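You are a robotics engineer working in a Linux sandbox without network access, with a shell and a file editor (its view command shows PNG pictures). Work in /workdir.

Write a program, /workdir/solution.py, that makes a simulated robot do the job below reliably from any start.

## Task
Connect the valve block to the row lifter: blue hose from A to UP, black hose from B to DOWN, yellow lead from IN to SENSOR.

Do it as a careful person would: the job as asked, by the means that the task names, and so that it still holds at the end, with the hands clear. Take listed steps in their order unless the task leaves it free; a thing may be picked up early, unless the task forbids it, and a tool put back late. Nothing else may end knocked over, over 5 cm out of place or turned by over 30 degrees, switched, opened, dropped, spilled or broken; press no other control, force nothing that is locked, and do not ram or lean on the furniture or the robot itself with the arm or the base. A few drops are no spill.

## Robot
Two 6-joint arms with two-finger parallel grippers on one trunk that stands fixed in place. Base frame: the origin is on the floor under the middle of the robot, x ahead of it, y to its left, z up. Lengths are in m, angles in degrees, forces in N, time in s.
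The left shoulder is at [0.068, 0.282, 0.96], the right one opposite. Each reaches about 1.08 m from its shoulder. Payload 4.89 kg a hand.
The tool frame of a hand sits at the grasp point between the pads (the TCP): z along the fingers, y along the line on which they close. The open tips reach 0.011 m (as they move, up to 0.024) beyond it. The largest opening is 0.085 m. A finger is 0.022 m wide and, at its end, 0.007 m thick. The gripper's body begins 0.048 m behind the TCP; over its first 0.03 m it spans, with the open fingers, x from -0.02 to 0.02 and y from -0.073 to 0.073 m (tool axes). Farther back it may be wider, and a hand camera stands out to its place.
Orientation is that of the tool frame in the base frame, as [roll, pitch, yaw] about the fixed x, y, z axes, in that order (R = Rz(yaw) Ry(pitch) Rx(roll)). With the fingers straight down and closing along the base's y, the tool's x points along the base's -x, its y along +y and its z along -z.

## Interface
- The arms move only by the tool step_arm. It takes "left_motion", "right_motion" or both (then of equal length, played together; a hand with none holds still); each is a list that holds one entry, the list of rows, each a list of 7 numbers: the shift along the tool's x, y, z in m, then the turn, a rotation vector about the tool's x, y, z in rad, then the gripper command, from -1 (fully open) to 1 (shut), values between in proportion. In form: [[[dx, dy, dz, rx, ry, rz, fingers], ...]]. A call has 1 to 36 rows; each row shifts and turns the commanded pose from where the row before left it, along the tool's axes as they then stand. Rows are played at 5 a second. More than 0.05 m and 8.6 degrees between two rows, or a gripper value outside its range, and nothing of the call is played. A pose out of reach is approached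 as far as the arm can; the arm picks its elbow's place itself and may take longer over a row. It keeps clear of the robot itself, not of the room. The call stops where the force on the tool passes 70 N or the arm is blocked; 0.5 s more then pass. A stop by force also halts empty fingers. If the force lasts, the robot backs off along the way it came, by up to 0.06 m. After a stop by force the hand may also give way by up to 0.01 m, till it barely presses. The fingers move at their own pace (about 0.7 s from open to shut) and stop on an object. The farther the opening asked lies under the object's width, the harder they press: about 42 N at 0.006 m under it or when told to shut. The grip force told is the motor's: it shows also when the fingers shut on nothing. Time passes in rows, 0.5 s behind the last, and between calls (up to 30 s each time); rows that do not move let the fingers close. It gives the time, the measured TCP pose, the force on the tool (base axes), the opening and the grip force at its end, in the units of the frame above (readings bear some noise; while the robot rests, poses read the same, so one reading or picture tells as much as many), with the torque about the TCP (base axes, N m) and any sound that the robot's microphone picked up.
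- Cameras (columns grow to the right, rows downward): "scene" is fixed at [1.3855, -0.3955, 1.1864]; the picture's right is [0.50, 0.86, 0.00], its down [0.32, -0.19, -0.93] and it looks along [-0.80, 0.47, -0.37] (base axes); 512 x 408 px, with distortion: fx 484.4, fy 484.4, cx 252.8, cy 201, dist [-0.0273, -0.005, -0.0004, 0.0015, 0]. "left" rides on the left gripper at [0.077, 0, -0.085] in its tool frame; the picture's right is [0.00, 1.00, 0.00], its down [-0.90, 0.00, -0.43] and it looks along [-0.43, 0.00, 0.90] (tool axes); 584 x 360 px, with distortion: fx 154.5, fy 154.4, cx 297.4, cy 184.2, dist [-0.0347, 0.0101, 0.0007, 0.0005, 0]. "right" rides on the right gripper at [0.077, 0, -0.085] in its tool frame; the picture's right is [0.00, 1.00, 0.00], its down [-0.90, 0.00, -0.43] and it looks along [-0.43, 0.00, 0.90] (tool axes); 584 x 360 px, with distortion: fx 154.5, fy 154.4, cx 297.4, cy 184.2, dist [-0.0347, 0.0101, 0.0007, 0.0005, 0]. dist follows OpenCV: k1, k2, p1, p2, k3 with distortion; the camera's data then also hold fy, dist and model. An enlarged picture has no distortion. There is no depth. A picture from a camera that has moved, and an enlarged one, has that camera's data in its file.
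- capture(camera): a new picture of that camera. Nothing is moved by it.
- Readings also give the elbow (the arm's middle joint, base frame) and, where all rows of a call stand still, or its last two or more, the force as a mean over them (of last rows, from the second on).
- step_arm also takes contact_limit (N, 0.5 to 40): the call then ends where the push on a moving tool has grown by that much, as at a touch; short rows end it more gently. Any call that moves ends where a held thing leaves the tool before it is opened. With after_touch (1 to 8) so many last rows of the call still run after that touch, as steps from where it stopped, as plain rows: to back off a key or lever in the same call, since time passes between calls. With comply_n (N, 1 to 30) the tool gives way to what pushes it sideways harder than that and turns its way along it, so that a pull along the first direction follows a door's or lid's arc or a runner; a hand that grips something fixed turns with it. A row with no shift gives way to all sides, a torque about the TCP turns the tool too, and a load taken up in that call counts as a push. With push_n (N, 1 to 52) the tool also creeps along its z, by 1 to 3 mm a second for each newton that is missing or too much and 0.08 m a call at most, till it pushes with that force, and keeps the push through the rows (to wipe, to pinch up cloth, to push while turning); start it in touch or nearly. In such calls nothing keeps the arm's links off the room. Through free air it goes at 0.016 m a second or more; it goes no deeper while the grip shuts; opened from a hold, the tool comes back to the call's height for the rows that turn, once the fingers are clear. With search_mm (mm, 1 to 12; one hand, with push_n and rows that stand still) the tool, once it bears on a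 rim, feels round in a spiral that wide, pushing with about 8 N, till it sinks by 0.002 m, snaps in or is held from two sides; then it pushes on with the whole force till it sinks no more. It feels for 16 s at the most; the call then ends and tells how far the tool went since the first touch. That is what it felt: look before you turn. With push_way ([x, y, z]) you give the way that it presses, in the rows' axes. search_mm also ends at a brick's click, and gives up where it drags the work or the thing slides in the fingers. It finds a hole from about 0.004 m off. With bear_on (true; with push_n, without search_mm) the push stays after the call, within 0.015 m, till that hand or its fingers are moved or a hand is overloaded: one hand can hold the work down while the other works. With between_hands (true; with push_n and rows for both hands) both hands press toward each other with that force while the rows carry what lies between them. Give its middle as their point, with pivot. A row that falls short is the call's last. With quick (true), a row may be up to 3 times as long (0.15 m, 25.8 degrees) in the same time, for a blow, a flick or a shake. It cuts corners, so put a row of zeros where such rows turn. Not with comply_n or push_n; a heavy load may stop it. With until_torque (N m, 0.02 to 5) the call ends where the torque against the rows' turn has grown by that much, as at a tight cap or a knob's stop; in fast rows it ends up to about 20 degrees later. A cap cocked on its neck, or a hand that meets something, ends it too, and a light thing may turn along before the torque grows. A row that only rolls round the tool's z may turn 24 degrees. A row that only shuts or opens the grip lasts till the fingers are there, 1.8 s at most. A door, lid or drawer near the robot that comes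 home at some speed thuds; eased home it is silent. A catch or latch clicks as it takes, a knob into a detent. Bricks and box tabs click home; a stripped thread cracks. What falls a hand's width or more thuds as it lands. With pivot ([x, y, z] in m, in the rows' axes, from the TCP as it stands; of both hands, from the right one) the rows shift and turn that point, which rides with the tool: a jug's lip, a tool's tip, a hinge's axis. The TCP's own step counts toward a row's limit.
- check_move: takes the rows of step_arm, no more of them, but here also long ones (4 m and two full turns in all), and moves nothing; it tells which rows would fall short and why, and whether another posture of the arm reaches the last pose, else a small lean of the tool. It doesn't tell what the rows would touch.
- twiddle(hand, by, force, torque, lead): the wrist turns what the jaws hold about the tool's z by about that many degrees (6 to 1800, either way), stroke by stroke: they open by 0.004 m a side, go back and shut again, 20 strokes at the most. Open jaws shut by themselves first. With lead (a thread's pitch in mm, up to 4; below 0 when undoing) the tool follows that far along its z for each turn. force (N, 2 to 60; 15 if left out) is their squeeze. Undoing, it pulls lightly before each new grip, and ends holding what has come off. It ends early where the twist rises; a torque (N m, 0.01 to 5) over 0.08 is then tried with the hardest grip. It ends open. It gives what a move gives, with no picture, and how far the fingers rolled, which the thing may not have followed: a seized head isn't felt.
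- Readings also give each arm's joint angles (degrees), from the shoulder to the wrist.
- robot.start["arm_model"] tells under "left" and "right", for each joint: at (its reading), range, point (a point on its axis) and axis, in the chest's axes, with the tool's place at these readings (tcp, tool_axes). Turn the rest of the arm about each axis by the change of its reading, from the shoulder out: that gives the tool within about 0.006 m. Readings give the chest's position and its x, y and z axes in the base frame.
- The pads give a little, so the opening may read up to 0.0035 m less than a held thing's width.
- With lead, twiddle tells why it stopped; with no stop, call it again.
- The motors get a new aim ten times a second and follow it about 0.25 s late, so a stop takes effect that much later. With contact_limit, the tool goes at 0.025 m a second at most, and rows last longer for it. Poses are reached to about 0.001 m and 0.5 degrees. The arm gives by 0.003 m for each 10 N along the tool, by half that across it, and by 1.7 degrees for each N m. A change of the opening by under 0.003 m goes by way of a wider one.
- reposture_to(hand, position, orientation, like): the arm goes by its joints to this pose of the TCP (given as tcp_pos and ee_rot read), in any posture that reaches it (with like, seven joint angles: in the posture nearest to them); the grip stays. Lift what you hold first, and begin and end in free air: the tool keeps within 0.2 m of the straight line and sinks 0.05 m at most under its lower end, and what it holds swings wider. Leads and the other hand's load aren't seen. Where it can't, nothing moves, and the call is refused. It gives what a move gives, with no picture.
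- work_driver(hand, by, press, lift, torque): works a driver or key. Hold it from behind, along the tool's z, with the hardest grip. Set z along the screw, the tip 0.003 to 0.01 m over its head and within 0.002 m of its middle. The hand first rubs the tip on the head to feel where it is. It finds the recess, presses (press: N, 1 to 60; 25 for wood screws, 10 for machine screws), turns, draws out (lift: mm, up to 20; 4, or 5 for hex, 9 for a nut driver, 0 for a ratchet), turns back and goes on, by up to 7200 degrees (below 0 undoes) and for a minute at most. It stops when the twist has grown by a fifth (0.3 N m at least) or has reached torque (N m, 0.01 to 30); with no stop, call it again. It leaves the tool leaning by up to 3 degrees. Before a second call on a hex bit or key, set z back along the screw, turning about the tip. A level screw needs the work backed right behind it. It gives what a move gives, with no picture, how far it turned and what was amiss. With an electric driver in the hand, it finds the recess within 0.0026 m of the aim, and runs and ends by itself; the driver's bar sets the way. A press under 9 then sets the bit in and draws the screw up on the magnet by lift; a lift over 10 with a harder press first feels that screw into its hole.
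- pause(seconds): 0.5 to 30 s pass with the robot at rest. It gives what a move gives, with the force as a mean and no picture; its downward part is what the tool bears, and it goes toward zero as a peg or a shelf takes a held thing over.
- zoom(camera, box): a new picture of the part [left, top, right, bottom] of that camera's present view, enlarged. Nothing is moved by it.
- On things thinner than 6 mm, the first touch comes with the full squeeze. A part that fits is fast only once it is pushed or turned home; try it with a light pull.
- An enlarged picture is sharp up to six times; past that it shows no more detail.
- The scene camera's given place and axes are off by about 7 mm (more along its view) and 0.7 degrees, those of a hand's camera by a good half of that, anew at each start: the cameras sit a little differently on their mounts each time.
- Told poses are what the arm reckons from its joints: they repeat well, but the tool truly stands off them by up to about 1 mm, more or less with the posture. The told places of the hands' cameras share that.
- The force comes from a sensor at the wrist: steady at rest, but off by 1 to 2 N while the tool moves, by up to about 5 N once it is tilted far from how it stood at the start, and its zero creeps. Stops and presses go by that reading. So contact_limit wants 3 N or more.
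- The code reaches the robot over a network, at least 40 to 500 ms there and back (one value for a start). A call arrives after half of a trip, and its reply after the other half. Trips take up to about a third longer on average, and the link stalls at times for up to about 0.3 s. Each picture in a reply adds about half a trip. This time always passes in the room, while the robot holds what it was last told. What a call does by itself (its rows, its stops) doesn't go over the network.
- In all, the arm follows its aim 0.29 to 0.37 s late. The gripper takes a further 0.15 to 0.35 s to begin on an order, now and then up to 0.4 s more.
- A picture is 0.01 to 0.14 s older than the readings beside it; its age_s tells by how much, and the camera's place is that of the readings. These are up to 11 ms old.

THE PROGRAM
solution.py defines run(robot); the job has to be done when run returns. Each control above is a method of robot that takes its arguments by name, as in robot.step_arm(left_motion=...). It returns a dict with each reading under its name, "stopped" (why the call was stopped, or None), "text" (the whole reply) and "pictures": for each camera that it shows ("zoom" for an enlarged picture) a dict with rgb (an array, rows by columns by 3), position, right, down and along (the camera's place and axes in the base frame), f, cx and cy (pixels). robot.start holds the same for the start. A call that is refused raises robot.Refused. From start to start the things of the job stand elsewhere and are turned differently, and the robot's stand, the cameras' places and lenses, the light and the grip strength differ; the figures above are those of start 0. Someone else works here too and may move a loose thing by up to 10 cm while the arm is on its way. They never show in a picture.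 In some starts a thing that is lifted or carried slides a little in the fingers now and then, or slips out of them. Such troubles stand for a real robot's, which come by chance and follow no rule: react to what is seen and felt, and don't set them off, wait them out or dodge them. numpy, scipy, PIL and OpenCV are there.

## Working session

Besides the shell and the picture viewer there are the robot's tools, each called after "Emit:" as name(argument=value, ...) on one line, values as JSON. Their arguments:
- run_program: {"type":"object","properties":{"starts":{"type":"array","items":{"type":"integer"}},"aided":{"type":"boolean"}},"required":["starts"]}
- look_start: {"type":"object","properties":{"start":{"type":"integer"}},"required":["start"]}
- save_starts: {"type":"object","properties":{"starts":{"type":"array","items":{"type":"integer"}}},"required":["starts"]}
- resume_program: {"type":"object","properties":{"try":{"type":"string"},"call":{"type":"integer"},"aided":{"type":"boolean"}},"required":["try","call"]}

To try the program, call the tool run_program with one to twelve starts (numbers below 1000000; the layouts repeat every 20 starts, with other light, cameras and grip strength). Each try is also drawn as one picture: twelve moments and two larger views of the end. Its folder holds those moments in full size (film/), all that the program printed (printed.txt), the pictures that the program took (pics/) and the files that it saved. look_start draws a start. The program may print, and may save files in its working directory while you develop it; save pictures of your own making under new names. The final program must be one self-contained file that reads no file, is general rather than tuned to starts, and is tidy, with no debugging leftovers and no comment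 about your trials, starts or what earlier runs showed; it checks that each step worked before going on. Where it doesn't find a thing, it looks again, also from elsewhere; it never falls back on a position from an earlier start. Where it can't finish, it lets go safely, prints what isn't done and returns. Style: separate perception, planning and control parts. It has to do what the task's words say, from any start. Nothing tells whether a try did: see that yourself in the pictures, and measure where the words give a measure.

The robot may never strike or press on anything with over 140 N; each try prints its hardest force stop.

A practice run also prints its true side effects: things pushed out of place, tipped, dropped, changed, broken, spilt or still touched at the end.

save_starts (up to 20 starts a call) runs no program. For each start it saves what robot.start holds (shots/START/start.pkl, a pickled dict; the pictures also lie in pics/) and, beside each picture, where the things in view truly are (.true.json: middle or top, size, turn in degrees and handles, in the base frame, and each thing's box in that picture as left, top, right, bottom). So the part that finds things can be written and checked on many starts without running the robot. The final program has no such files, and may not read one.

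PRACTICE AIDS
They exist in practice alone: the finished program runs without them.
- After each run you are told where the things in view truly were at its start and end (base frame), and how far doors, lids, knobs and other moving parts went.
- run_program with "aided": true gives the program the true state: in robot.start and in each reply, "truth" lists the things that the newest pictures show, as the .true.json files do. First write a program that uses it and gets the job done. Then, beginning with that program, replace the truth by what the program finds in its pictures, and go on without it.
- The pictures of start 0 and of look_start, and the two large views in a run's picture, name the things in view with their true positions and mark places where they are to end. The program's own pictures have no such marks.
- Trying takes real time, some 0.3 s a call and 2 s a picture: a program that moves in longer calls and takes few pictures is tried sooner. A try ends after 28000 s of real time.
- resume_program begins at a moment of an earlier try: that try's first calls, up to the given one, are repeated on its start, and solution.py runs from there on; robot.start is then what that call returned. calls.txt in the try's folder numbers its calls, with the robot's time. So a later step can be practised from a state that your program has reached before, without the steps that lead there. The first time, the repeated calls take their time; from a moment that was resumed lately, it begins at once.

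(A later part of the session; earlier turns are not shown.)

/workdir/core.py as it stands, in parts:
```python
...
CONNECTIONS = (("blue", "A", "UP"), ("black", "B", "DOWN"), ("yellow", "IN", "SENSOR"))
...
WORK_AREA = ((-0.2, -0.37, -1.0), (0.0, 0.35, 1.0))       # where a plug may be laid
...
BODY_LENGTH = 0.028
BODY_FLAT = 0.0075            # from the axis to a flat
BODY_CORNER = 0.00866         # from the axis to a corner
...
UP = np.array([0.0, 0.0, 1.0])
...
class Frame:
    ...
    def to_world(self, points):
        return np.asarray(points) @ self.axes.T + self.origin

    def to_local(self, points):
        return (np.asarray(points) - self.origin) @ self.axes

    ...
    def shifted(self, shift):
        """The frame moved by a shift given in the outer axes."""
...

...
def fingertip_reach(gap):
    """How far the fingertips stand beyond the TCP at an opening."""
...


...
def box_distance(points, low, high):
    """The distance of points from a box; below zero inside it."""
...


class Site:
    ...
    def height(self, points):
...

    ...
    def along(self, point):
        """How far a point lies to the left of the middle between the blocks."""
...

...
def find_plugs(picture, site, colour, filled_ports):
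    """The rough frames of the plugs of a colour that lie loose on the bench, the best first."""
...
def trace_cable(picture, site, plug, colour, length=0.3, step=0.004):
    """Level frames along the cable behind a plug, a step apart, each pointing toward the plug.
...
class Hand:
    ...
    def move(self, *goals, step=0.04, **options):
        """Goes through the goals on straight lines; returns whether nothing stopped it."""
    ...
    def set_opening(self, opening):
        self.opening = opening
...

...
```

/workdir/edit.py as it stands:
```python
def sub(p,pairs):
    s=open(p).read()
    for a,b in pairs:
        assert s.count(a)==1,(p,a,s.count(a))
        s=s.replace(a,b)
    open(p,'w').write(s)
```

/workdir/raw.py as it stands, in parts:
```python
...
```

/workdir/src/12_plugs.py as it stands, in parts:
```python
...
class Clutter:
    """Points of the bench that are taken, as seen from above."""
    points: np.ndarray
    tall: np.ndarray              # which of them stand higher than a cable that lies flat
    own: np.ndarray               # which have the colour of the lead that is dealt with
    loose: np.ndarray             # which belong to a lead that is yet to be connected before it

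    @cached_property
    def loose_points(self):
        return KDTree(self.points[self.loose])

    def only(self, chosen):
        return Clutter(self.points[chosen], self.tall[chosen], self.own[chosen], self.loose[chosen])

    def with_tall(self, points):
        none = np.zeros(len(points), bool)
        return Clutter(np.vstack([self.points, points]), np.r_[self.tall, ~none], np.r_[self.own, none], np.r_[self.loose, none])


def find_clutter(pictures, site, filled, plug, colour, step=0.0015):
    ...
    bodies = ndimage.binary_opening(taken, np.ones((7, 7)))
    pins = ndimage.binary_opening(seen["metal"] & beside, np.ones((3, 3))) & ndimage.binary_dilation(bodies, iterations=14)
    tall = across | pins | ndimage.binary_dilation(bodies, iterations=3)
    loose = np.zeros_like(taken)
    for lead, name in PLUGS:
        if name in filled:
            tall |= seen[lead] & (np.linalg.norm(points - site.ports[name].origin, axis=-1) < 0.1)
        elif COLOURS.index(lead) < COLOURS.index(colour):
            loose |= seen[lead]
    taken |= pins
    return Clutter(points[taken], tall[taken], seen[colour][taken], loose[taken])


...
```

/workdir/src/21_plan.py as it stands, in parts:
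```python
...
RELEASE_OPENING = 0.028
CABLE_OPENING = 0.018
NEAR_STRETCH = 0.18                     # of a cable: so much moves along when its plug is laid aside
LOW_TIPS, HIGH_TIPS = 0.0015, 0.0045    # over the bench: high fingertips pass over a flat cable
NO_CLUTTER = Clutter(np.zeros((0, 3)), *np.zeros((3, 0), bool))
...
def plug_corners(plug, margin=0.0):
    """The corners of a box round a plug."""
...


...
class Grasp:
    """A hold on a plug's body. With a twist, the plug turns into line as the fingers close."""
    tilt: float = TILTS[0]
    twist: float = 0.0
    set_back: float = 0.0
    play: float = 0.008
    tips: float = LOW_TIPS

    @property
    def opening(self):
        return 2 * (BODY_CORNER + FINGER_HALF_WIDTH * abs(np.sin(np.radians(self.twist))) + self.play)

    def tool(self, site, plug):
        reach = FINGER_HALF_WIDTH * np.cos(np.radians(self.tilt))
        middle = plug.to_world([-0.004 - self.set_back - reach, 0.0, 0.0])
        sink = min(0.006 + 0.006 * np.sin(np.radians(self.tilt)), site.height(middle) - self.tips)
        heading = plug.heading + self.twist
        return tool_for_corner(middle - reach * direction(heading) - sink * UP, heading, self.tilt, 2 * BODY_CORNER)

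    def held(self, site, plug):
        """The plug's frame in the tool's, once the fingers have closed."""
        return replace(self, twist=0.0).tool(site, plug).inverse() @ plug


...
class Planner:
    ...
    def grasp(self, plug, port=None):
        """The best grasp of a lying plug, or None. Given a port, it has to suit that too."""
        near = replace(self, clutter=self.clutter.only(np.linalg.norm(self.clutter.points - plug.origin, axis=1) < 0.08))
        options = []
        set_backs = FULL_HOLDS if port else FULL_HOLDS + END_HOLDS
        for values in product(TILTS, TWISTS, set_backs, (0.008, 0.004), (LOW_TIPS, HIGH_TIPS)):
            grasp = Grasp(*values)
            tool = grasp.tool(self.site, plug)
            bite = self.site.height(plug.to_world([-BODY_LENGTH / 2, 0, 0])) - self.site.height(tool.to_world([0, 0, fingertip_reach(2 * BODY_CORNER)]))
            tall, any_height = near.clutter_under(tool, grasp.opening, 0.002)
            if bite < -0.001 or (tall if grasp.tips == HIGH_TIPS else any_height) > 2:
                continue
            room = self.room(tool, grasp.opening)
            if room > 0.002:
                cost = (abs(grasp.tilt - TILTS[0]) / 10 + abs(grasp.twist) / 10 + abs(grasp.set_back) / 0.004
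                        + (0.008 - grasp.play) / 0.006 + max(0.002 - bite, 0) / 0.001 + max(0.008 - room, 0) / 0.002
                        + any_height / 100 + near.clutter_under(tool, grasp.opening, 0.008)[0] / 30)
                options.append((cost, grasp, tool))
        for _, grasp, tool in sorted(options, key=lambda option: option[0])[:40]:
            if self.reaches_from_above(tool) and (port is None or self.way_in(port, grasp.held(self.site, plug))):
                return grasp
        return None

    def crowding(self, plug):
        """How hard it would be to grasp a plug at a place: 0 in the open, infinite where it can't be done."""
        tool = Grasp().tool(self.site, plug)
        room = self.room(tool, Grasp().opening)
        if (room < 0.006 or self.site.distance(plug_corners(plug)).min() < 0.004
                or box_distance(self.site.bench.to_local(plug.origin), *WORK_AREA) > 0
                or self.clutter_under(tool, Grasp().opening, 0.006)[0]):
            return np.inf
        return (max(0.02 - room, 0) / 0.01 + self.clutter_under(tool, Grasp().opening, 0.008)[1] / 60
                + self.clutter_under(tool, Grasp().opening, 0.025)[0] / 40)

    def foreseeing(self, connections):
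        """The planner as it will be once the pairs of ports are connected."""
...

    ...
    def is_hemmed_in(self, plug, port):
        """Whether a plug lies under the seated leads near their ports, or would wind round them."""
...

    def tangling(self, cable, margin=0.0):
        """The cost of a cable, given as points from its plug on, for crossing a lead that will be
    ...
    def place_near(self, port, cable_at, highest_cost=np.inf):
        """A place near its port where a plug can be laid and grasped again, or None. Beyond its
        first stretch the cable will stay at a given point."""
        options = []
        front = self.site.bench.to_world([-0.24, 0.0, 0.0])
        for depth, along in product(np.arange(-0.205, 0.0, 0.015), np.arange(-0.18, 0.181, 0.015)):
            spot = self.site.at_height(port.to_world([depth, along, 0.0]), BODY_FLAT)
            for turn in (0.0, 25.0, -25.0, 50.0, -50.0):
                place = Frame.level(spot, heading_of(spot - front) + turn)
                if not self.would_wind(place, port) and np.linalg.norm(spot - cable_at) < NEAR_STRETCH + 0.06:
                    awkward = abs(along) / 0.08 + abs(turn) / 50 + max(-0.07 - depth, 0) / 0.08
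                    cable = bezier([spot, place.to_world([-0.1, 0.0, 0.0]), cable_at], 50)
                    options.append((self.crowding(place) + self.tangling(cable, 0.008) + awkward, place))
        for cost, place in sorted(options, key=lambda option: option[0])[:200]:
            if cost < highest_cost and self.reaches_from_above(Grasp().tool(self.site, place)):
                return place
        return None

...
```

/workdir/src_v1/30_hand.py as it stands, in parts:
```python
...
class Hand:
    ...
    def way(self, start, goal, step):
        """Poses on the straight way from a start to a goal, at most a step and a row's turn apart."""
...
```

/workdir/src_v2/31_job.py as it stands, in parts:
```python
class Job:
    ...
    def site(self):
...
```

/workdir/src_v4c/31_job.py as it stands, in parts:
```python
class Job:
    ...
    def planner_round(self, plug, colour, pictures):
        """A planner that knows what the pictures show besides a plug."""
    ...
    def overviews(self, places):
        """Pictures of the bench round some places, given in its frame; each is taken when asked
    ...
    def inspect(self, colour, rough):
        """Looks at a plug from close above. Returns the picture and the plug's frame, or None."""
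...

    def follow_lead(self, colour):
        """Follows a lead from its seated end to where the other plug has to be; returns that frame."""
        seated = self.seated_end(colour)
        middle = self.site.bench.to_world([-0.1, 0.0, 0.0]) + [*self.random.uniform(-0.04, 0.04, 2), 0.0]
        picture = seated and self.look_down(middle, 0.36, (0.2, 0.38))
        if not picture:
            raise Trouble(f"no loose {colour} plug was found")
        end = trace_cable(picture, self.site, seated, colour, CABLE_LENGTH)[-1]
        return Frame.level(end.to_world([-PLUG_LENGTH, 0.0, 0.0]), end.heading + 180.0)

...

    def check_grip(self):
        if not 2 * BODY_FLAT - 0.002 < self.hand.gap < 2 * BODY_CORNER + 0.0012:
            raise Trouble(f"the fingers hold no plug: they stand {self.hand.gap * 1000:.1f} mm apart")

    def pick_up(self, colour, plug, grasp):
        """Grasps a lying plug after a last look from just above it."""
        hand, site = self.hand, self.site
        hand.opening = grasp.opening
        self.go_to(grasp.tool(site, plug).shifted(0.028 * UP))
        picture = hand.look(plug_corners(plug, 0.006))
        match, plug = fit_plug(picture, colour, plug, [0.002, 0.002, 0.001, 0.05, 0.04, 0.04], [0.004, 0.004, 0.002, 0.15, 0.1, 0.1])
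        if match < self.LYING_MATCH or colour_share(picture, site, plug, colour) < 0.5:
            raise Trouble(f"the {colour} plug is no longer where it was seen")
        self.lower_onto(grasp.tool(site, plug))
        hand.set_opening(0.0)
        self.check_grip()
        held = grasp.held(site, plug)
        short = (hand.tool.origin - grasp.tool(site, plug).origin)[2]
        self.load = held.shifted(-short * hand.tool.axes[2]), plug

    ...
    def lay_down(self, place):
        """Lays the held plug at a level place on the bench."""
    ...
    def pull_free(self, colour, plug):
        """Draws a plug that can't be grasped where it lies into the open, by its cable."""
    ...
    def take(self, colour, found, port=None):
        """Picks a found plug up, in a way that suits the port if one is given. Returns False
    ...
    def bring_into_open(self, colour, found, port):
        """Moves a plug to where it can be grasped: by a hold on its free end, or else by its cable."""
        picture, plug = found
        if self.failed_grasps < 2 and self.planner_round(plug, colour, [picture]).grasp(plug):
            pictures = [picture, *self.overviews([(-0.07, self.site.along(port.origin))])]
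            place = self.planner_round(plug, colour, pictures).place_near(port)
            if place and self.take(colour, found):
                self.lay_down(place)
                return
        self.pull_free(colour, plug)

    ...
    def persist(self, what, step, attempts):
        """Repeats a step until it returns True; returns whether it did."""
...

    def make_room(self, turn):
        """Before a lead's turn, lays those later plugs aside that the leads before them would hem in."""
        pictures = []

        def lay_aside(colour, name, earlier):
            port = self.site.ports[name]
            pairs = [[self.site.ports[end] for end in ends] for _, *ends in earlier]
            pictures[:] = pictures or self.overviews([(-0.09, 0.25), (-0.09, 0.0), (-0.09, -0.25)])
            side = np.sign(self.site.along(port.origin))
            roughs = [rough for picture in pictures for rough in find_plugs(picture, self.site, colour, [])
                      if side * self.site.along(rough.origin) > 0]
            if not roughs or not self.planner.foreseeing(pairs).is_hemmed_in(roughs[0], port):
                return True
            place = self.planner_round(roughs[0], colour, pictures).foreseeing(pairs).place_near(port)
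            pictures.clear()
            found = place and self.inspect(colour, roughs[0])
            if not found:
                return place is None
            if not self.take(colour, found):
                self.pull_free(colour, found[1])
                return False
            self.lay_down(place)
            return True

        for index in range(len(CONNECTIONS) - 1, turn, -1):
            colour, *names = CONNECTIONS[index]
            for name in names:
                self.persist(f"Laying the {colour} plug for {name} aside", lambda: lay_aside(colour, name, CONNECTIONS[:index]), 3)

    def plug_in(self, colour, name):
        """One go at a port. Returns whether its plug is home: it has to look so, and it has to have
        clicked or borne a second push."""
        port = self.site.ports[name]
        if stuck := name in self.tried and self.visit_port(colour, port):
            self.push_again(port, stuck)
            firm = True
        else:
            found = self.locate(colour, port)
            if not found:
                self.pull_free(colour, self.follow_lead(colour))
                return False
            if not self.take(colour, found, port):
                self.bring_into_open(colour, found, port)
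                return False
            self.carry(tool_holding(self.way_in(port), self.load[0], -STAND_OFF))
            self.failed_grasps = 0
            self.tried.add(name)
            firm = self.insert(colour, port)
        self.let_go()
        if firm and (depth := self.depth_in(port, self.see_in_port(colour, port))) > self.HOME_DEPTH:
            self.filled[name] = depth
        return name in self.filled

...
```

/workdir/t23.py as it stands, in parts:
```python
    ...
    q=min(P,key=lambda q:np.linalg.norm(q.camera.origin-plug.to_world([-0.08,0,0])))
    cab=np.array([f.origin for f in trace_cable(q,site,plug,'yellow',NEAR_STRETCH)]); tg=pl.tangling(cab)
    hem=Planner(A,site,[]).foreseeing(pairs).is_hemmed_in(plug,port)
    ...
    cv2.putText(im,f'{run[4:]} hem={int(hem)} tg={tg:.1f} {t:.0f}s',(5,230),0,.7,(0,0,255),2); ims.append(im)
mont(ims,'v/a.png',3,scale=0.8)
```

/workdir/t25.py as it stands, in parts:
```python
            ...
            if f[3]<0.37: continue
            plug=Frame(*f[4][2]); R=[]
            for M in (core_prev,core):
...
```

View /workdir/v/a.png

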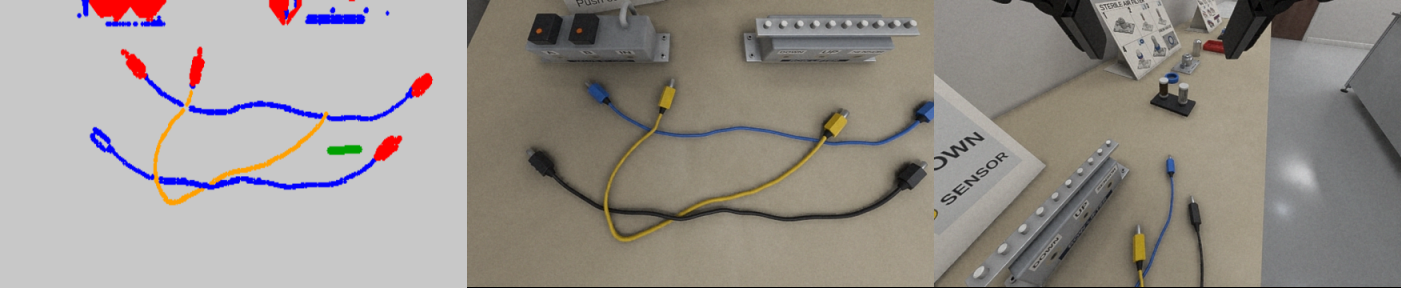

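```bash
cd /workdir && sed -i 's/plug=Frame(\*f\[4\]\[2\])/plug=f[4][2]/' t25.py && python3 t25.py $(ls runs | grep -E '^019_'); python3 - <<'E'
from edit import sub
s=open('src/31_job.py').read()
old=s[s.index('    def make_room(self, turn):'):s.index('    def plug_in(self, colour, name):')]
sub('src/31_job.py',[
(old,'''    def lay_aside(self, colour, port, pairs, pictures):
        """Moves a plug out of the way if the leads between some pairs of ports, once connected, would hem it
        in or take it along. Returns whether that is settled. The list of pictures is kept up to date."""
        pictures[:] = pictures or self.overviews([(-0.09, 0.25), (-0.09, 0.0), (-0.09, -0.25)])
        roughs = (rough for picture in pictures for rough in find_plugs(picture, self.site, colour, []))
        rough = next((rough for rough in roughs if self.site.along(rough.origin) * self.site.along(port.origin) > 0), None)
        if rough is None:
            return True
        hemmed_in = self.planner.foreseeing(pairs).is_hemmed_in(rough, port)
        planner = self.planner_round(rough, colour, pictures).foreseeing(pairs)
        cable = self.near_stretch(colour, rough, pictures)
        highest_cost = np.inf if hemmed_in else planner.tangling(cable) - 2.5
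        place = highest_cost > 0 and planner.place_near(port, cable[-1], highest_cost)
        if not place:
            return True
        pictures.clear()
        found = self.inspect(colour, rough)
        if found and self.take(colour, found):
            self.lay_down(place)
            return True
        if found and hemmed_in:
            self.pull_free(colour, found[1])
        return not hemmed_in

    def make_room(self, turn):
        """Before a lead's turn, lays those plugs of the later leads aside that would be in the way."""
        pictures = []
        for index in range(len(CONNECTIONS) - 1, turn, -1):
            colour, *names = CONNECTIONS[index]
            pairs = [[self.site.ports[end] for end in ends] for _, *ends in CONNECTIONS[:index]]
            for name in names:
                self.persist(f"Laying the {colour} plug for {name} aside",
                             lambda: self.lay_aside(colour, self.site.ports[name], pairs, pictures), 3)

'''),
('''.place_near(port)
            if place and self.take''','''.place_near(port, self.near_stretch(colour, plug, pictures)[-1])
            if place and self.take'''),
('''    def follow_lead(self, colour):''','''    def near_stretch(self, colour, plug, pictures):
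        """Points along the first stretch of a plug's cable, from the picture that shows most of it."""
        traces = (trace_cable(picture, self.site, plug, colour, NEAR_STRETCH) for picture in pictures)
        return np.array([frame.origin for frame in max(traces, key=len)])

    def follow_lead(self, colour):'''),
('''        hand.set_opening(0.0)
        self.check_grip()
        held = grasp.held(site, plug)
''','''        if grasp.tips == HIGH_TIPS:     # once past the cable, the fingertips can go lower for a deeper hold
            hand.set_opening(2 * BODY_CORNER + 0.0015)
            hand.move(hand.aim.shifted(-0.002 * UP), step=0.001, contact_limit=3.0)
        hand.set_opening(SQUEEZE_OPENING)
        if not self.holds_plug:         # fingers that have ridden up on the plug must not open against it
            hand.move(hand.aim.shifted(0.012 * UP))
        self.check_grip()
        hand.set_opening(0.0)
        held = grasp.held(site, plug)
'''),
('''    def check_grip(self):
        if not 2 * BODY_FLAT - 0.002 < self.hand.gap < 2 * BODY_CORNER + 0.0012:
''','''    @property
    def holds_plug(self):
        return 2 * BODY_FLAT - 0.002 < self.hand.gap < 2 * BODY_CORNER + 0.0012

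    def check_grip(self):
        if not self.holds_plug:
'''),
])
sub('src/21_plan.py',[('CABLE_OPENING = 0.018\n','CABLE_OPENING = 0.018\nSQUEEZE_OPENING = 0.011                 # grips a plug hard, yet can\'t let the fingers shut over its top\n')])
s=open('sm.py').read()
E
./build.sh d_log.py; sed -n '/def pick_up/,/def carry/p' src/31_job.py; awk 'length>135{print FILENAME": "FNR": "length}' src/*.py
```

```text
118 0
    def pick_up(self, colour, plug, grasp):
        """Grasps a lying plug after a last look from just above it."""
        hand, site = self.hand, self.site
        hand.opening = grasp.opening
        self.go_to(grasp.tool(site, plug).shifted(0.028 * UP))
        picture = hand.look(plug_corners(plug, 0.006))
        match, plug = fit_plug(picture, colour, plug, [0.002, 0.002, 0.001, 0.05, 0.04, 0.04], [0.004, 0.004, 0.002, 0.15, 0.1, 0.1])
        if match < self.LYING_MATCH or colour_share(picture, site, plug, colour) < 0.5:
            raise Trouble(f"the {colour} plug is no longer where it was seen")
        self.lower_onto(grasp.tool(site, plug))
        if grasp.tips == HIGH_TIPS:     # once past the cable, the fingertips can go lower for a deeper hold
            hand.set_opening(2 * BODY_CORNER + 0.0015)
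            hand.move(hand.aim.shifted(-0.002 * UP), step=0.001, contact_limit=3.0)
        hand.set_opening(SQUEEZE_OPENING)
        if not self.holds_plug:         # fingers that have ridden up on the plug must not open against it
            hand.move(hand.aim.shifted(0.012 * UP))
        self.check_grip()
        hand.set_opening(0.0)
        held = grasp.held(site, plug)
        short = (hand.tool.origin - grasp.tool(site, plug).origin)[2]
        self.load = held.shifted(-short * hand.tool.axes[2]), plug

    def carry(self, goal):
src/21_plan.py: 165: 152
src/31_job.py: 154: 138
```

```bash
cd /workdir && python3 - <<'E'
s=open('/workdir/t23.py').read()
s=s.replace("for f in trace_cable(q,site,plug,'yellow',NEAR_STRETCH)]","for f in max((trace_cable(q,site,plug,'yellow',NEAR_STRETCH) for q in P),key=len)]").replace("tg-1","tg-2.5")
open('/workdir/t23.py','w').write(s)
E
python3 t23.py IN 019s60 018s42 018s43 016s24 019s67 019s89 019s92 018s55 018s45 016s26 019s77 018s48
```

```text
(no output)
```

View /workdir/v/a.png

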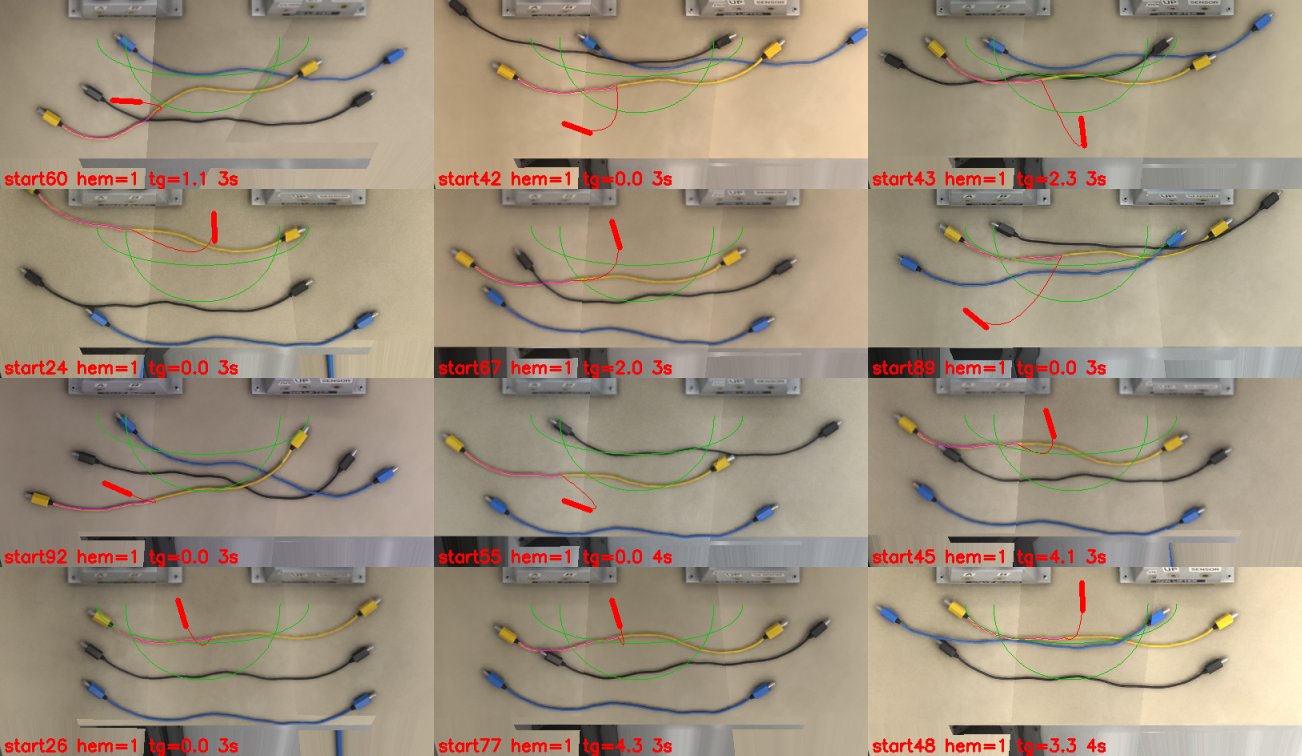

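```bash
cd /workdir && python3 - <<'E'
from edit import sub
sub('src/12_plugs.py',[
('''            loose |= seen[lead]
''','''            along = site.along(site.ports[name].origin)
            loose |= seen[lead] & (np.sign(along) * (site.bench.to_local(points)[..., 1] - along) > -0.03)
'''),
("# which belong to a lead that is yet to be connected before it","# which belong to an earlier lead's end that is yet to be lifted to its port")])
sub('src/21_plan.py',[
('np.arange(-0.205, 0.0, 0.015)','np.arange(-0.175, 0.0, 0.015)'),
('box_distance(self.site.bench.to_local(plug.origin), *WORK_AREA) > 0\n','box_distance(self.site.bench.to_local(plug_corners(plug)), *WORK_AREA).max() > 0.005\n'),
('''            bite = self.site.height(plug.to_world([-BODY_LENGTH / 2, 0, 0])) - self.site.height(tool.to_world([0, 0, fingertip_reach(2 * BODY_CORNER)]))
''','''            bite = (plug.to_world([-BODY_LENGTH / 2, 0, 0]) - tool.to_world([0, 0, fingertip_reach(2 * BODY_CORNER)]))[2]
'''),
])
E
./build.sh d_log.py; sed -i 's/scale=0.8/scale=0.62/; s/,3,scale/,4,scale/' t23.py; python3 t23.py IN 019s60 018s42 018s43 019s89 019s92 018s55 019s67 018s48; cp v/a.png v/b.png;  python3 t23.py SENSOR 019s60 018s40 018s42 019s67 019s89 019s92 018s45 019s77; python3 -c "
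import cv2,numpy as np;cv2.imwrite('v/a.png',np.vstack([cv2.imread('v/b.png'),cv2.imread('v/a.png')]))"
```

```text
(no output)
```

View /workdir/v/a.png

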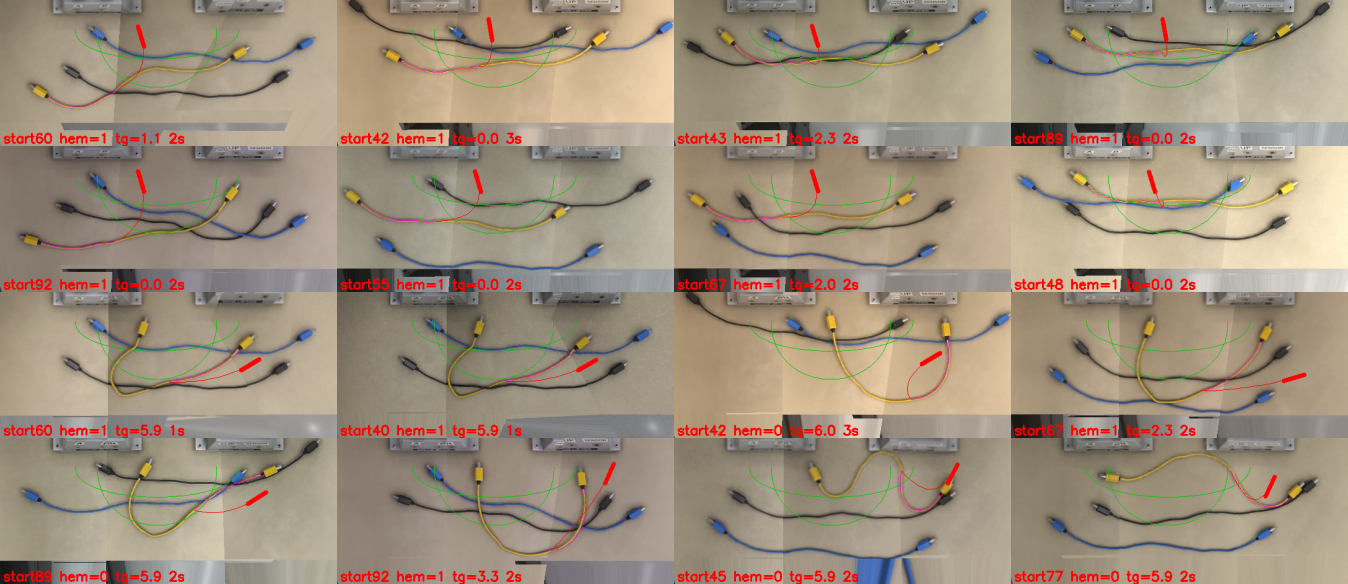

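Emit:
run_program(starts=[100,120,102,107,109,112,105,117,115,106])

```text
start 100: the program ran to its end; ended at 760 s after 404 calls; force stops 0; side effects: none; picture: runs/020_start100/film.png
truly, at the start (base frame, m): blue air hose middle [0.767, 0.051, 0.722]; blue hose plug middle [0.533, 0.103, 0.727], turned 53.0 degrees; blue hose plug middle [1.004, 0.078, 0.727], turned -59.0 degrees; black air hose middle [0.712, -0.031, 0.723]; black hose plug middle [0.476, 0.017, 0.727], turned 57.0 degrees; black hose plug middle [0.95, 0.004, 0.727], turned -58.0 degrees; yellow sensor lead middle [0.627, -0.01, 0.722]; yellow lead plug middle [0.403, -0.026, 0.727], turned 57.0 degrees; yellow lead plug middle [0.857, 0.058, 0.727], turned -59.0 degrees; hook-up chart middle [0.651, 0.364, 0.853], turned 12.0 degrees
truly, at the end (base frame, m): blue air hose middle [0.671, 0.06, 0.734]; blue hose plug middle [0.485, 0.136, 0.758], turned 0.0 degrees; blue hose plug middle [0.855, 0.136, 0.758], turned 0.0 degrees; black air hose middle [0.671, 0.024, 0.734]; black hose plug middle [0.535, 0.136, 0.758], turned 0.0 degrees; black hose plug middle [0.805, 0.136, 0.758], turned 0.0 degrees; yellow sensor lead middle [0.737, 0.039, 0.74]; yellow lead plug middle [0.585, 0.136, 0.758], turned 0.0 degrees; yellow lead plug middle [0.905, 0.136, 0.758], turned 0.0 degrees
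The yellow plug for IN: the fingers hold no plug: they stand 0.0 mm apart
The yellow plug for IN: the fingers hold no plug: they stand 0.0 mm apart
All six plugs are home.

start 120: the program ran to its end; ended at 543 s after 309 calls; force stops 0; side effects: none; picture: runs/020_start120/film.png
truly, at the start (base frame, m): blue air hose middle [0.767, 0.051, 0.722]; blue hose plug middle [0.533, 0.103, 0.727], turned 53.0 degrees; blue hose plug middle [1.004, 0.078, 0.727], turned -59.0 degrees; black air hose middle [0.712, -0.031, 0.723]; black hose plug middle [0.476, 0.017, 0.727], turned 57.0 degrees; black hose plug middle [0.95, 0.004, 0.727], turned -58.0 degrees; yellow sensor lead middle [0.627, -0.01, 0.722]; yellow lead plug middle [0.403, -0.026, 0.727], turned 57.0 degrees; yellow lead plug middle [0.857, 0.058, 0.727], turned -59.0 degrees; hook-up chart middle [0.651, 0.364, 0.853], turned 12.0 degrees
truly, at the end (base frame, m): blue air hose middle [0.67, 0.06, 0.735]; blue hose plug middle [0.485, 0.136, 0.758], turned 0.0 degrees; blue hose plug middle [0.855, 0.136, 0.758], turned 0.0 degrees; black air hose middle [0.672, 0.024, 0.734]; black hose plug middle [0.535, 0.136, 0.758], turned 0.0 degrees; black hose plug middle [0.805, 0.136, 0.758], turned 0.0 degrees; yellow sensor lead middle [0.735, 0.04, 0.741]; yellow lead plug middle [0.585, 0.136, 0.758], turned 0.0 degrees; yellow lead plug middle [0.905, 0.136, 0.758], turned 0.0 degrees
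All six plugs are home.

start 102: the program ran to its end; ended at 681 s after 338 calls; force stops 0; side effects: none; picture: runs/020_start102/film.png
truly, at the start (base frame, m): blue air hose middle [0.771, -0.108, 0.722]; blue hose plug middle [0.629, 0.084, 0.727], turned 12.0 degrees; blue hose plug middle [0.969, -0.242, 0.727], turned -100.0 degrees; black air hose middle [0.619, 0.075, 0.723]; black hose plug middle [0.51, 0.29, 0.727], turned 4.0 degrees; black hose plug middle [0.798, -0.084, 0.727], turned -108.0 degrees; yellow sensor lead middle [0.643, -0.032, 0.723]; yellow lead plug middle [0.489, 0.151, 0.727], turned 16.0 degrees; yellow lead plug middle [0.848, -0.156, 0.728], turned -97.0 degrees; hook-up chart middle [0.875, 0.272, 0.853], turned -48.0 degrees
truly, at the end (base frame, m): blue air hose middle [0.649, -0.011, 0.74]; blue hose plug middle [0.581, 0.177, 0.758], turned -44.0 degrees; blue hose plug middle [0.842, -0.084, 0.758], turned -47.0 degrees; black air hose middle [0.627, -0.029, 0.739]; black hose plug middle [0.616, 0.142, 0.758], turned -45.0 degrees; black hose plug middle [0.807, -0.049, 0.758], turned -45.0 degrees; yellow sensor lead middle [0.692, -0.078, 0.739]; yellow lead plug middle [0.651, 0.107, 0.758], turned -45.0 degrees; yellow lead plug middle [0.877, -0.12, 0.757], turned -45.0 degrees
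All six plugs are home.

start 107: the program ran to its end; ended at 695 s after 373 calls; force stops 0; side effects: none; picture: runs/020_start107/film.png
truly, at the start (base frame, m): blue air hose middle [0.549, -0.089, 0.722]; blue hose plug middle [0.43, 0.119, 0.727], turned 5.0 degrees; blue hose plug middle [0.729, -0.246, 0.727], turned -107.0 degrees; black air hose middle [0.628, -0.07, 0.723]; black hose plug middle [0.512, 0.127, 0.728], turned -6.0 degrees; black hose plug middle [0.828, -0.203, 0.727], turned -104.0 degrees; yellow sensor lead middle [0.581, 0.012, 0.722]; yellow lead plug middle [0.44, 0.203, 0.727], turned 10.0 degrees; yellow lead plug middle [0.777, -0.129, 0.727], turned -104.0 degrees; hook-up chart middle [0.9, 0.266, 0.853], turned -53.0 degrees
truly, at the end (base frame, m): blue air hose middle [0.656, -0.01, 0.74]; blue hose plug middle [0.581, 0.177, 0.758], turned -45.0 degrees; blue hose plug middle [0.842, -0.084, 0.758], turned -45.0 degrees; black air hose middle [0.63, -0.031, 0.735]; black hose plug middle [0.616, 0.142, 0.758], turned -45.0 degrees; black hose plug middle [0.807, -0.049, 0.758], turned -45.0 degrees; yellow sensor lead middle [0.689, -0.066, 0.738]; yellow lead plug middle [0.651, 0.107, 0.758], turned -45.0 degrees; yellow lead plug middle [0.878, -0.12, 0.758], turned -45.0 degrees
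Laying the black plug for B aside: the fingers hold no plug: they stand 0.0 mm apart
The blue plug for A: the fingers hold no plug: they stand 0.0 mm apart
The yellow plug for SENSOR: the fingers hold no plug: they stand 0.0 mm apart
All six plugs are home.

start 109: the program ran to its end; ended at 978 s after 526 calls; force stops 0; side effects: none; picture: runs/020_start109/film.png
truly, at the start (base frame, m): blue air hose middle [0.568, -0.032, 0.723]; blue hose plug middle [0.412, 0.149, 0.727], turned 16.0 degrees; blue hose plug middle [0.775, -0.153, 0.728], turned -96.0 degrees; black air hose middle [0.728, -0.111, 0.726]; black hose plug middle [0.571, 0.074, 0.727], turned 18.0 degrees; black hose plug middle [0.938, -0.222, 0.727], turned -95.0 degrees; yellow sensor lead middle [0.645, -0.059, 0.722]; yellow lead plug middle [0.502, 0.133, 0.727], turned 12.0 degrees; yellow lead plug middle [0.842, -0.194, 0.727], turned -100.0 degrees; hook-up chart middle [0.806, 0.264, 0.853], turned -32.0 degrees
truly, at the end (base frame, m): blue air hose middle [0.635, -0.052, 0.739]; blue hose plug middle [0.545, 0.142, 0.758], turned -45.0 degrees; blue hose plug middle [0.807, -0.12, 0.758], turned -45.0 degrees; black air hose middle [0.653, -0.074, 0.738]; black hose plug middle [0.581, 0.106, 0.758], turned -44.0 degrees; black hose plug middle [0.772, -0.084, 0.758], turned -45.0 degrees; yellow sensor lead middle [0.659, -0.098, 0.737]; yellow lead plug middle [0.616, 0.071, 0.758], turned -45.0 degrees; yellow lead plug middle [0.842, -0.155, 0.758], turned -44.0 degrees
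The yellow plug for IN: the fingers hold no cable: they stand 0.4 mm apart
The yellow plug for IN: the fingers hold no cable: they stand 0.0 mm apart
The yellow plug for IN: the fingers hold no cable: they stand 0.0 mm apart
The yellow plug for IN: the fingers hold no cable: they stand 0.0 mm apart
The blue plug in A needs another push
All six plugs are home.

start 112: the program ran to its end; ended at 930 s after 481 calls; force stops 0; side effects: none; picture: runs/020_start112/film.png
truly, at the start (base frame, m): blue air hose middle [0.686, -0.104, 0.723]; blue hose plug middle [0.588, 0.115, 0.727], turned 1.0 degrees; blue hose plug middle [0.847, -0.271, 0.727], turned -103.0 degrees; black air hose middle [0.637, -0.077, 0.722]; black hose plug middle [0.496, 0.123, 0.727], turned 26.0 degrees; black hose plug middle [0.817, -0.206, 0.727], turned -84.0 degrees; yellow sensor lead middle [0.568, -0.035, 0.724]; yellow lead plug middle [0.389, 0.128, 0.727], turned 29.0 degrees; yellow lead plug middle [0.787, -0.12, 0.728], turned -82.0 degrees; hook-up chart middle [0.872, 0.231, 0.853], turned -35.0 degrees
truly, at the end (base frame, m): blue air hose middle [0.659, -0.013, 0.736]; blue hose plug middle [0.581, 0.177, 0.758], turned -44.0 degrees; blue hose plug middle [0.842, -0.084, 0.758], turned -45.0 degrees; black air hose middle [0.643, -0.032, 0.733]; black hose plug middle [0.616, 0.142, 0.758], turned -44.0 degrees; black hose plug middle [0.807, -0.049, 0.758], turned -45.0 degrees; yellow sensor lead middle [0.694, -0.065, 0.737]; yellow lead plug middle [0.651, 0.107, 0.758], turned -45.0 degrees; yellow lead plug middle [0.877, -0.12, 0.759], turned -46.0 degrees
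The yellow plug for IN: the plug could not be carried to its place
The yellow plug for IN: the yellow plug was not made out in the fingers
The yellow plug for IN: the yellow plug was not made out in the fingers
The yellow plug for IN: the yellow plug was not made out in the fingers
The yellow plug for IN: the yellow plug was not made out in the fingers
All six plugs are home.

start 105: the program ran to its end; ended at 719 s after 401 calls; force stops 0; side effects: none; picture: runs/020_start105/film.png
truly, at the start (base frame, m): blue air hose middle [0.47, -0.161, 0.722]; blue hose plug middle [0.347, 0.044, 0.727], turned 6.0 degrees; blue hose plug middle [0.653, -0.315, 0.727], turned -106.0 degrees; black air hose middle [0.565, -0.136, 0.722]; black hose plug middle [0.427, 0.059, 0.727], turned 11.0 degrees; black hose plug middle [0.759, -0.276, 0.727], turned -101.0 degrees; yellow sensor lead middle [0.543, -0.048, 0.722]; yellow lead plug middle [0.409, 0.15, 0.727], turned 7.0 degrees; yellow lead plug middle [0.721, -0.204, 0.727], turned -105.0 degrees; hook-up chart middle [0.843, 0.21, 0.853], turned -44.0 degrees
truly, at the end (base frame, m): blue air hose middle [0.585, -0.08, 0.742]; blue hose plug middle [0.51, 0.107, 0.758], turned -45.0 degrees; blue hose plug middle [0.771, -0.155, 0.758], turned -45.0 degrees; black air hose middle [0.56, -0.103, 0.736]; black hose plug middle [0.545, 0.071, 0.758], turned -45.0 degrees; black hose plug middle [0.736, -0.12, 0.758], turned -45.0 degrees; yellow sensor lead middle [0.625, -0.14, 0.734]; yellow lead plug middle [0.581, 0.036, 0.758], turned -45.0 degrees; yellow lead plug middle [0.807, -0.19, 0.758], turned -45.0 degrees
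Laying the yellow plug for SENSOR aside: the fingers met something 5 mm before the grasp
Laying the yellow plug for SENSOR aside: the fingers met something 5 mm before the grasp
Laying the yellow plug for SENSOR aside: the fingers met something 4 mm before the grasp
The black plug for DOWN: the fingers hold no plug: they stand 0.0 mm apart
The black plug for DOWN: the fingers hold no plug: they stand 0.0 mm apart
All six plugs are home.

start 117: the program ran to its end; ended at 748 s after 412 calls; force stops 0; side effects: none; picture: runs/020_start117/film.png
truly, at the start (base frame, m): blue air hose middle [0.52, -0.052, 0.722]; blue hose plug middle [0.389, 0.149, 0.727], turned 9.0 degrees; blue hose plug middle [0.709, -0.198, 0.727], turned -103.0 degrees; black air hose middle [0.646, -0.075, 0.722]; black hose plug middle [0.487, 0.104, 0.727], turned 17.0 degrees; black hose plug middle [0.854, -0.192, 0.727], turned -95.0 degrees; yellow sensor lead middle [0.615, 0.009, 0.722]; yellow lead plug middle [0.46, 0.189, 0.727], turned 12.0 degrees; yellow lead plug middle [0.799, -0.14, 0.727], turned -100.0 degrees; hook-up chart middle [0.876, 0.199, 0.853], turned -36.0 degrees
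truly, at the end (base frame, m): blue air hose middle [0.623, 0.026, 0.735]; blue hose plug middle [0.545, 0.213, 0.758], turned -45.0 degrees; blue hose plug middle [0.807, -0.049, 0.758], turned -45.0 degrees; black air hose middle [0.594, 0.007, 0.739]; black hose plug middle [0.58, 0.177, 0.758], turned -45.0 degrees; black hose plug middle [0.771, -0.014, 0.758], turned -45.0 degrees; yellow sensor lead middle [0.678, -0.04, 0.734]; yellow lead plug middle [0.616, 0.142, 0.758], turned -45.0 degrees; yellow lead plug middle [0.842, -0.084, 0.758], turned -45.0 degrees
The blue plug for UP: the fingers hold no plug: they stand 0.0 mm apart
The blue plug for UP: the fingers hold no plug: they stand 0.0 mm apart
All six plugs are home.

start 115: the program ran to its end; ended at 724 s after 338 calls; force stops 0; side effects: none; picture: runs/020_start115/film.png
truly, at the start (base frame, m): blue air hose middle [0.544, -0.107, 0.722]; blue hose plug middle [0.41, 0.092, 0.727], turned 9.0 degrees; blue hose plug middle [0.735, -0.251, 0.727], turned -103.0 degrees; black air hose middle [0.723, -0.087, 0.722]; black hose plug middle [0.585, 0.109, 0.727], turned 11.0 degrees; black hose plug middle [0.917, -0.226, 0.727], turned -101.0 degrees; yellow sensor lead middle [0.557, 0.016, 0.722]; yellow lead plug middle [0.434, 0.221, 0.727], turned 7.0 degrees; yellow lead plug middle [0.741, -0.136, 0.727], turned -105.0 degrees; hook-up chart middle [0.839, 0.228, 0.853], turned -57.0 degrees
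truly, at the end (base frame, m): blue air hose middle [0.66, -0.013, 0.738]; blue hose plug middle [0.581, 0.177, 0.758], turned -45.0 degrees; blue hose plug middle [0.842, -0.084, 0.758], turned -45.0 degrees; black air hose middle [0.647, -0.036, 0.734]; black hose plug middle [0.616, 0.142, 0.758], turned -45.0 degrees; black hose plug middle [0.807, -0.049, 0.758], turned -45.0 degrees; yellow sensor lead middle [0.688, -0.058, 0.741]; yellow lead plug middle [0.651, 0.107, 0.758], turned -45.0 degrees; yellow lead plug middle [0.878, -0.12, 0.758], turned -45.0 degrees
All six plugs are home.

start 106: the program ran to its end; ended at 516 s after 276 calls; force stops 0; side effects: none; picture: runs/020_start106/film.png
truly, at the start (base frame, m): blue air hose middle [0.55, -0.107, 0.722]; blue hose plug middle [0.42, 0.094, 0.727], turned 9.0 degrees; blue hose plug middle [0.739, -0.254, 0.727], turned -103.0 degrees; black air hose middle [0.602, -0.052, 0.722]; black hose plug middle [0.465, 0.144, 0.727], turned 10.0 degrees; black hose plug middle [0.795, -0.193, 0.727], turned -102.0 degrees; yellow sensor lead middle [0.661, -0.015, 0.722]; yellow lead plug middle [0.515, 0.175, 0.727], turned 13.0 degrees; yellow lead plug middle [0.861, -0.146, 0.727], turned -99.0 degrees; hook-up chart middle [0.865, 0.332, 0.853], turned -53.0 degrees
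truly, at the end (base frame, m): blue air hose middle [0.618, 0.027, 0.742]; blue hose plug middle [0.545, 0.213, 0.758], turned -45.0 degrees; blue hose plug middle [0.807, -0.049, 0.758], turned -45.0 degrees; black air hose middle [0.596, 0.003, 0.736]; black hose plug middle [0.581, 0.177, 0.758], turned -45.0 degrees; black hose plug middle [0.771, -0.014, 0.758], turned -45.0 degrees; yellow sensor lead middle [0.664, -0.04, 0.735]; yellow lead plug middle [0.616, 0.142, 0.758], turned -45.0 degrees; yellow lead plug middle [0.842, -0.084, 0.758], turned -45.0 degrees
All six plugs are home.
```

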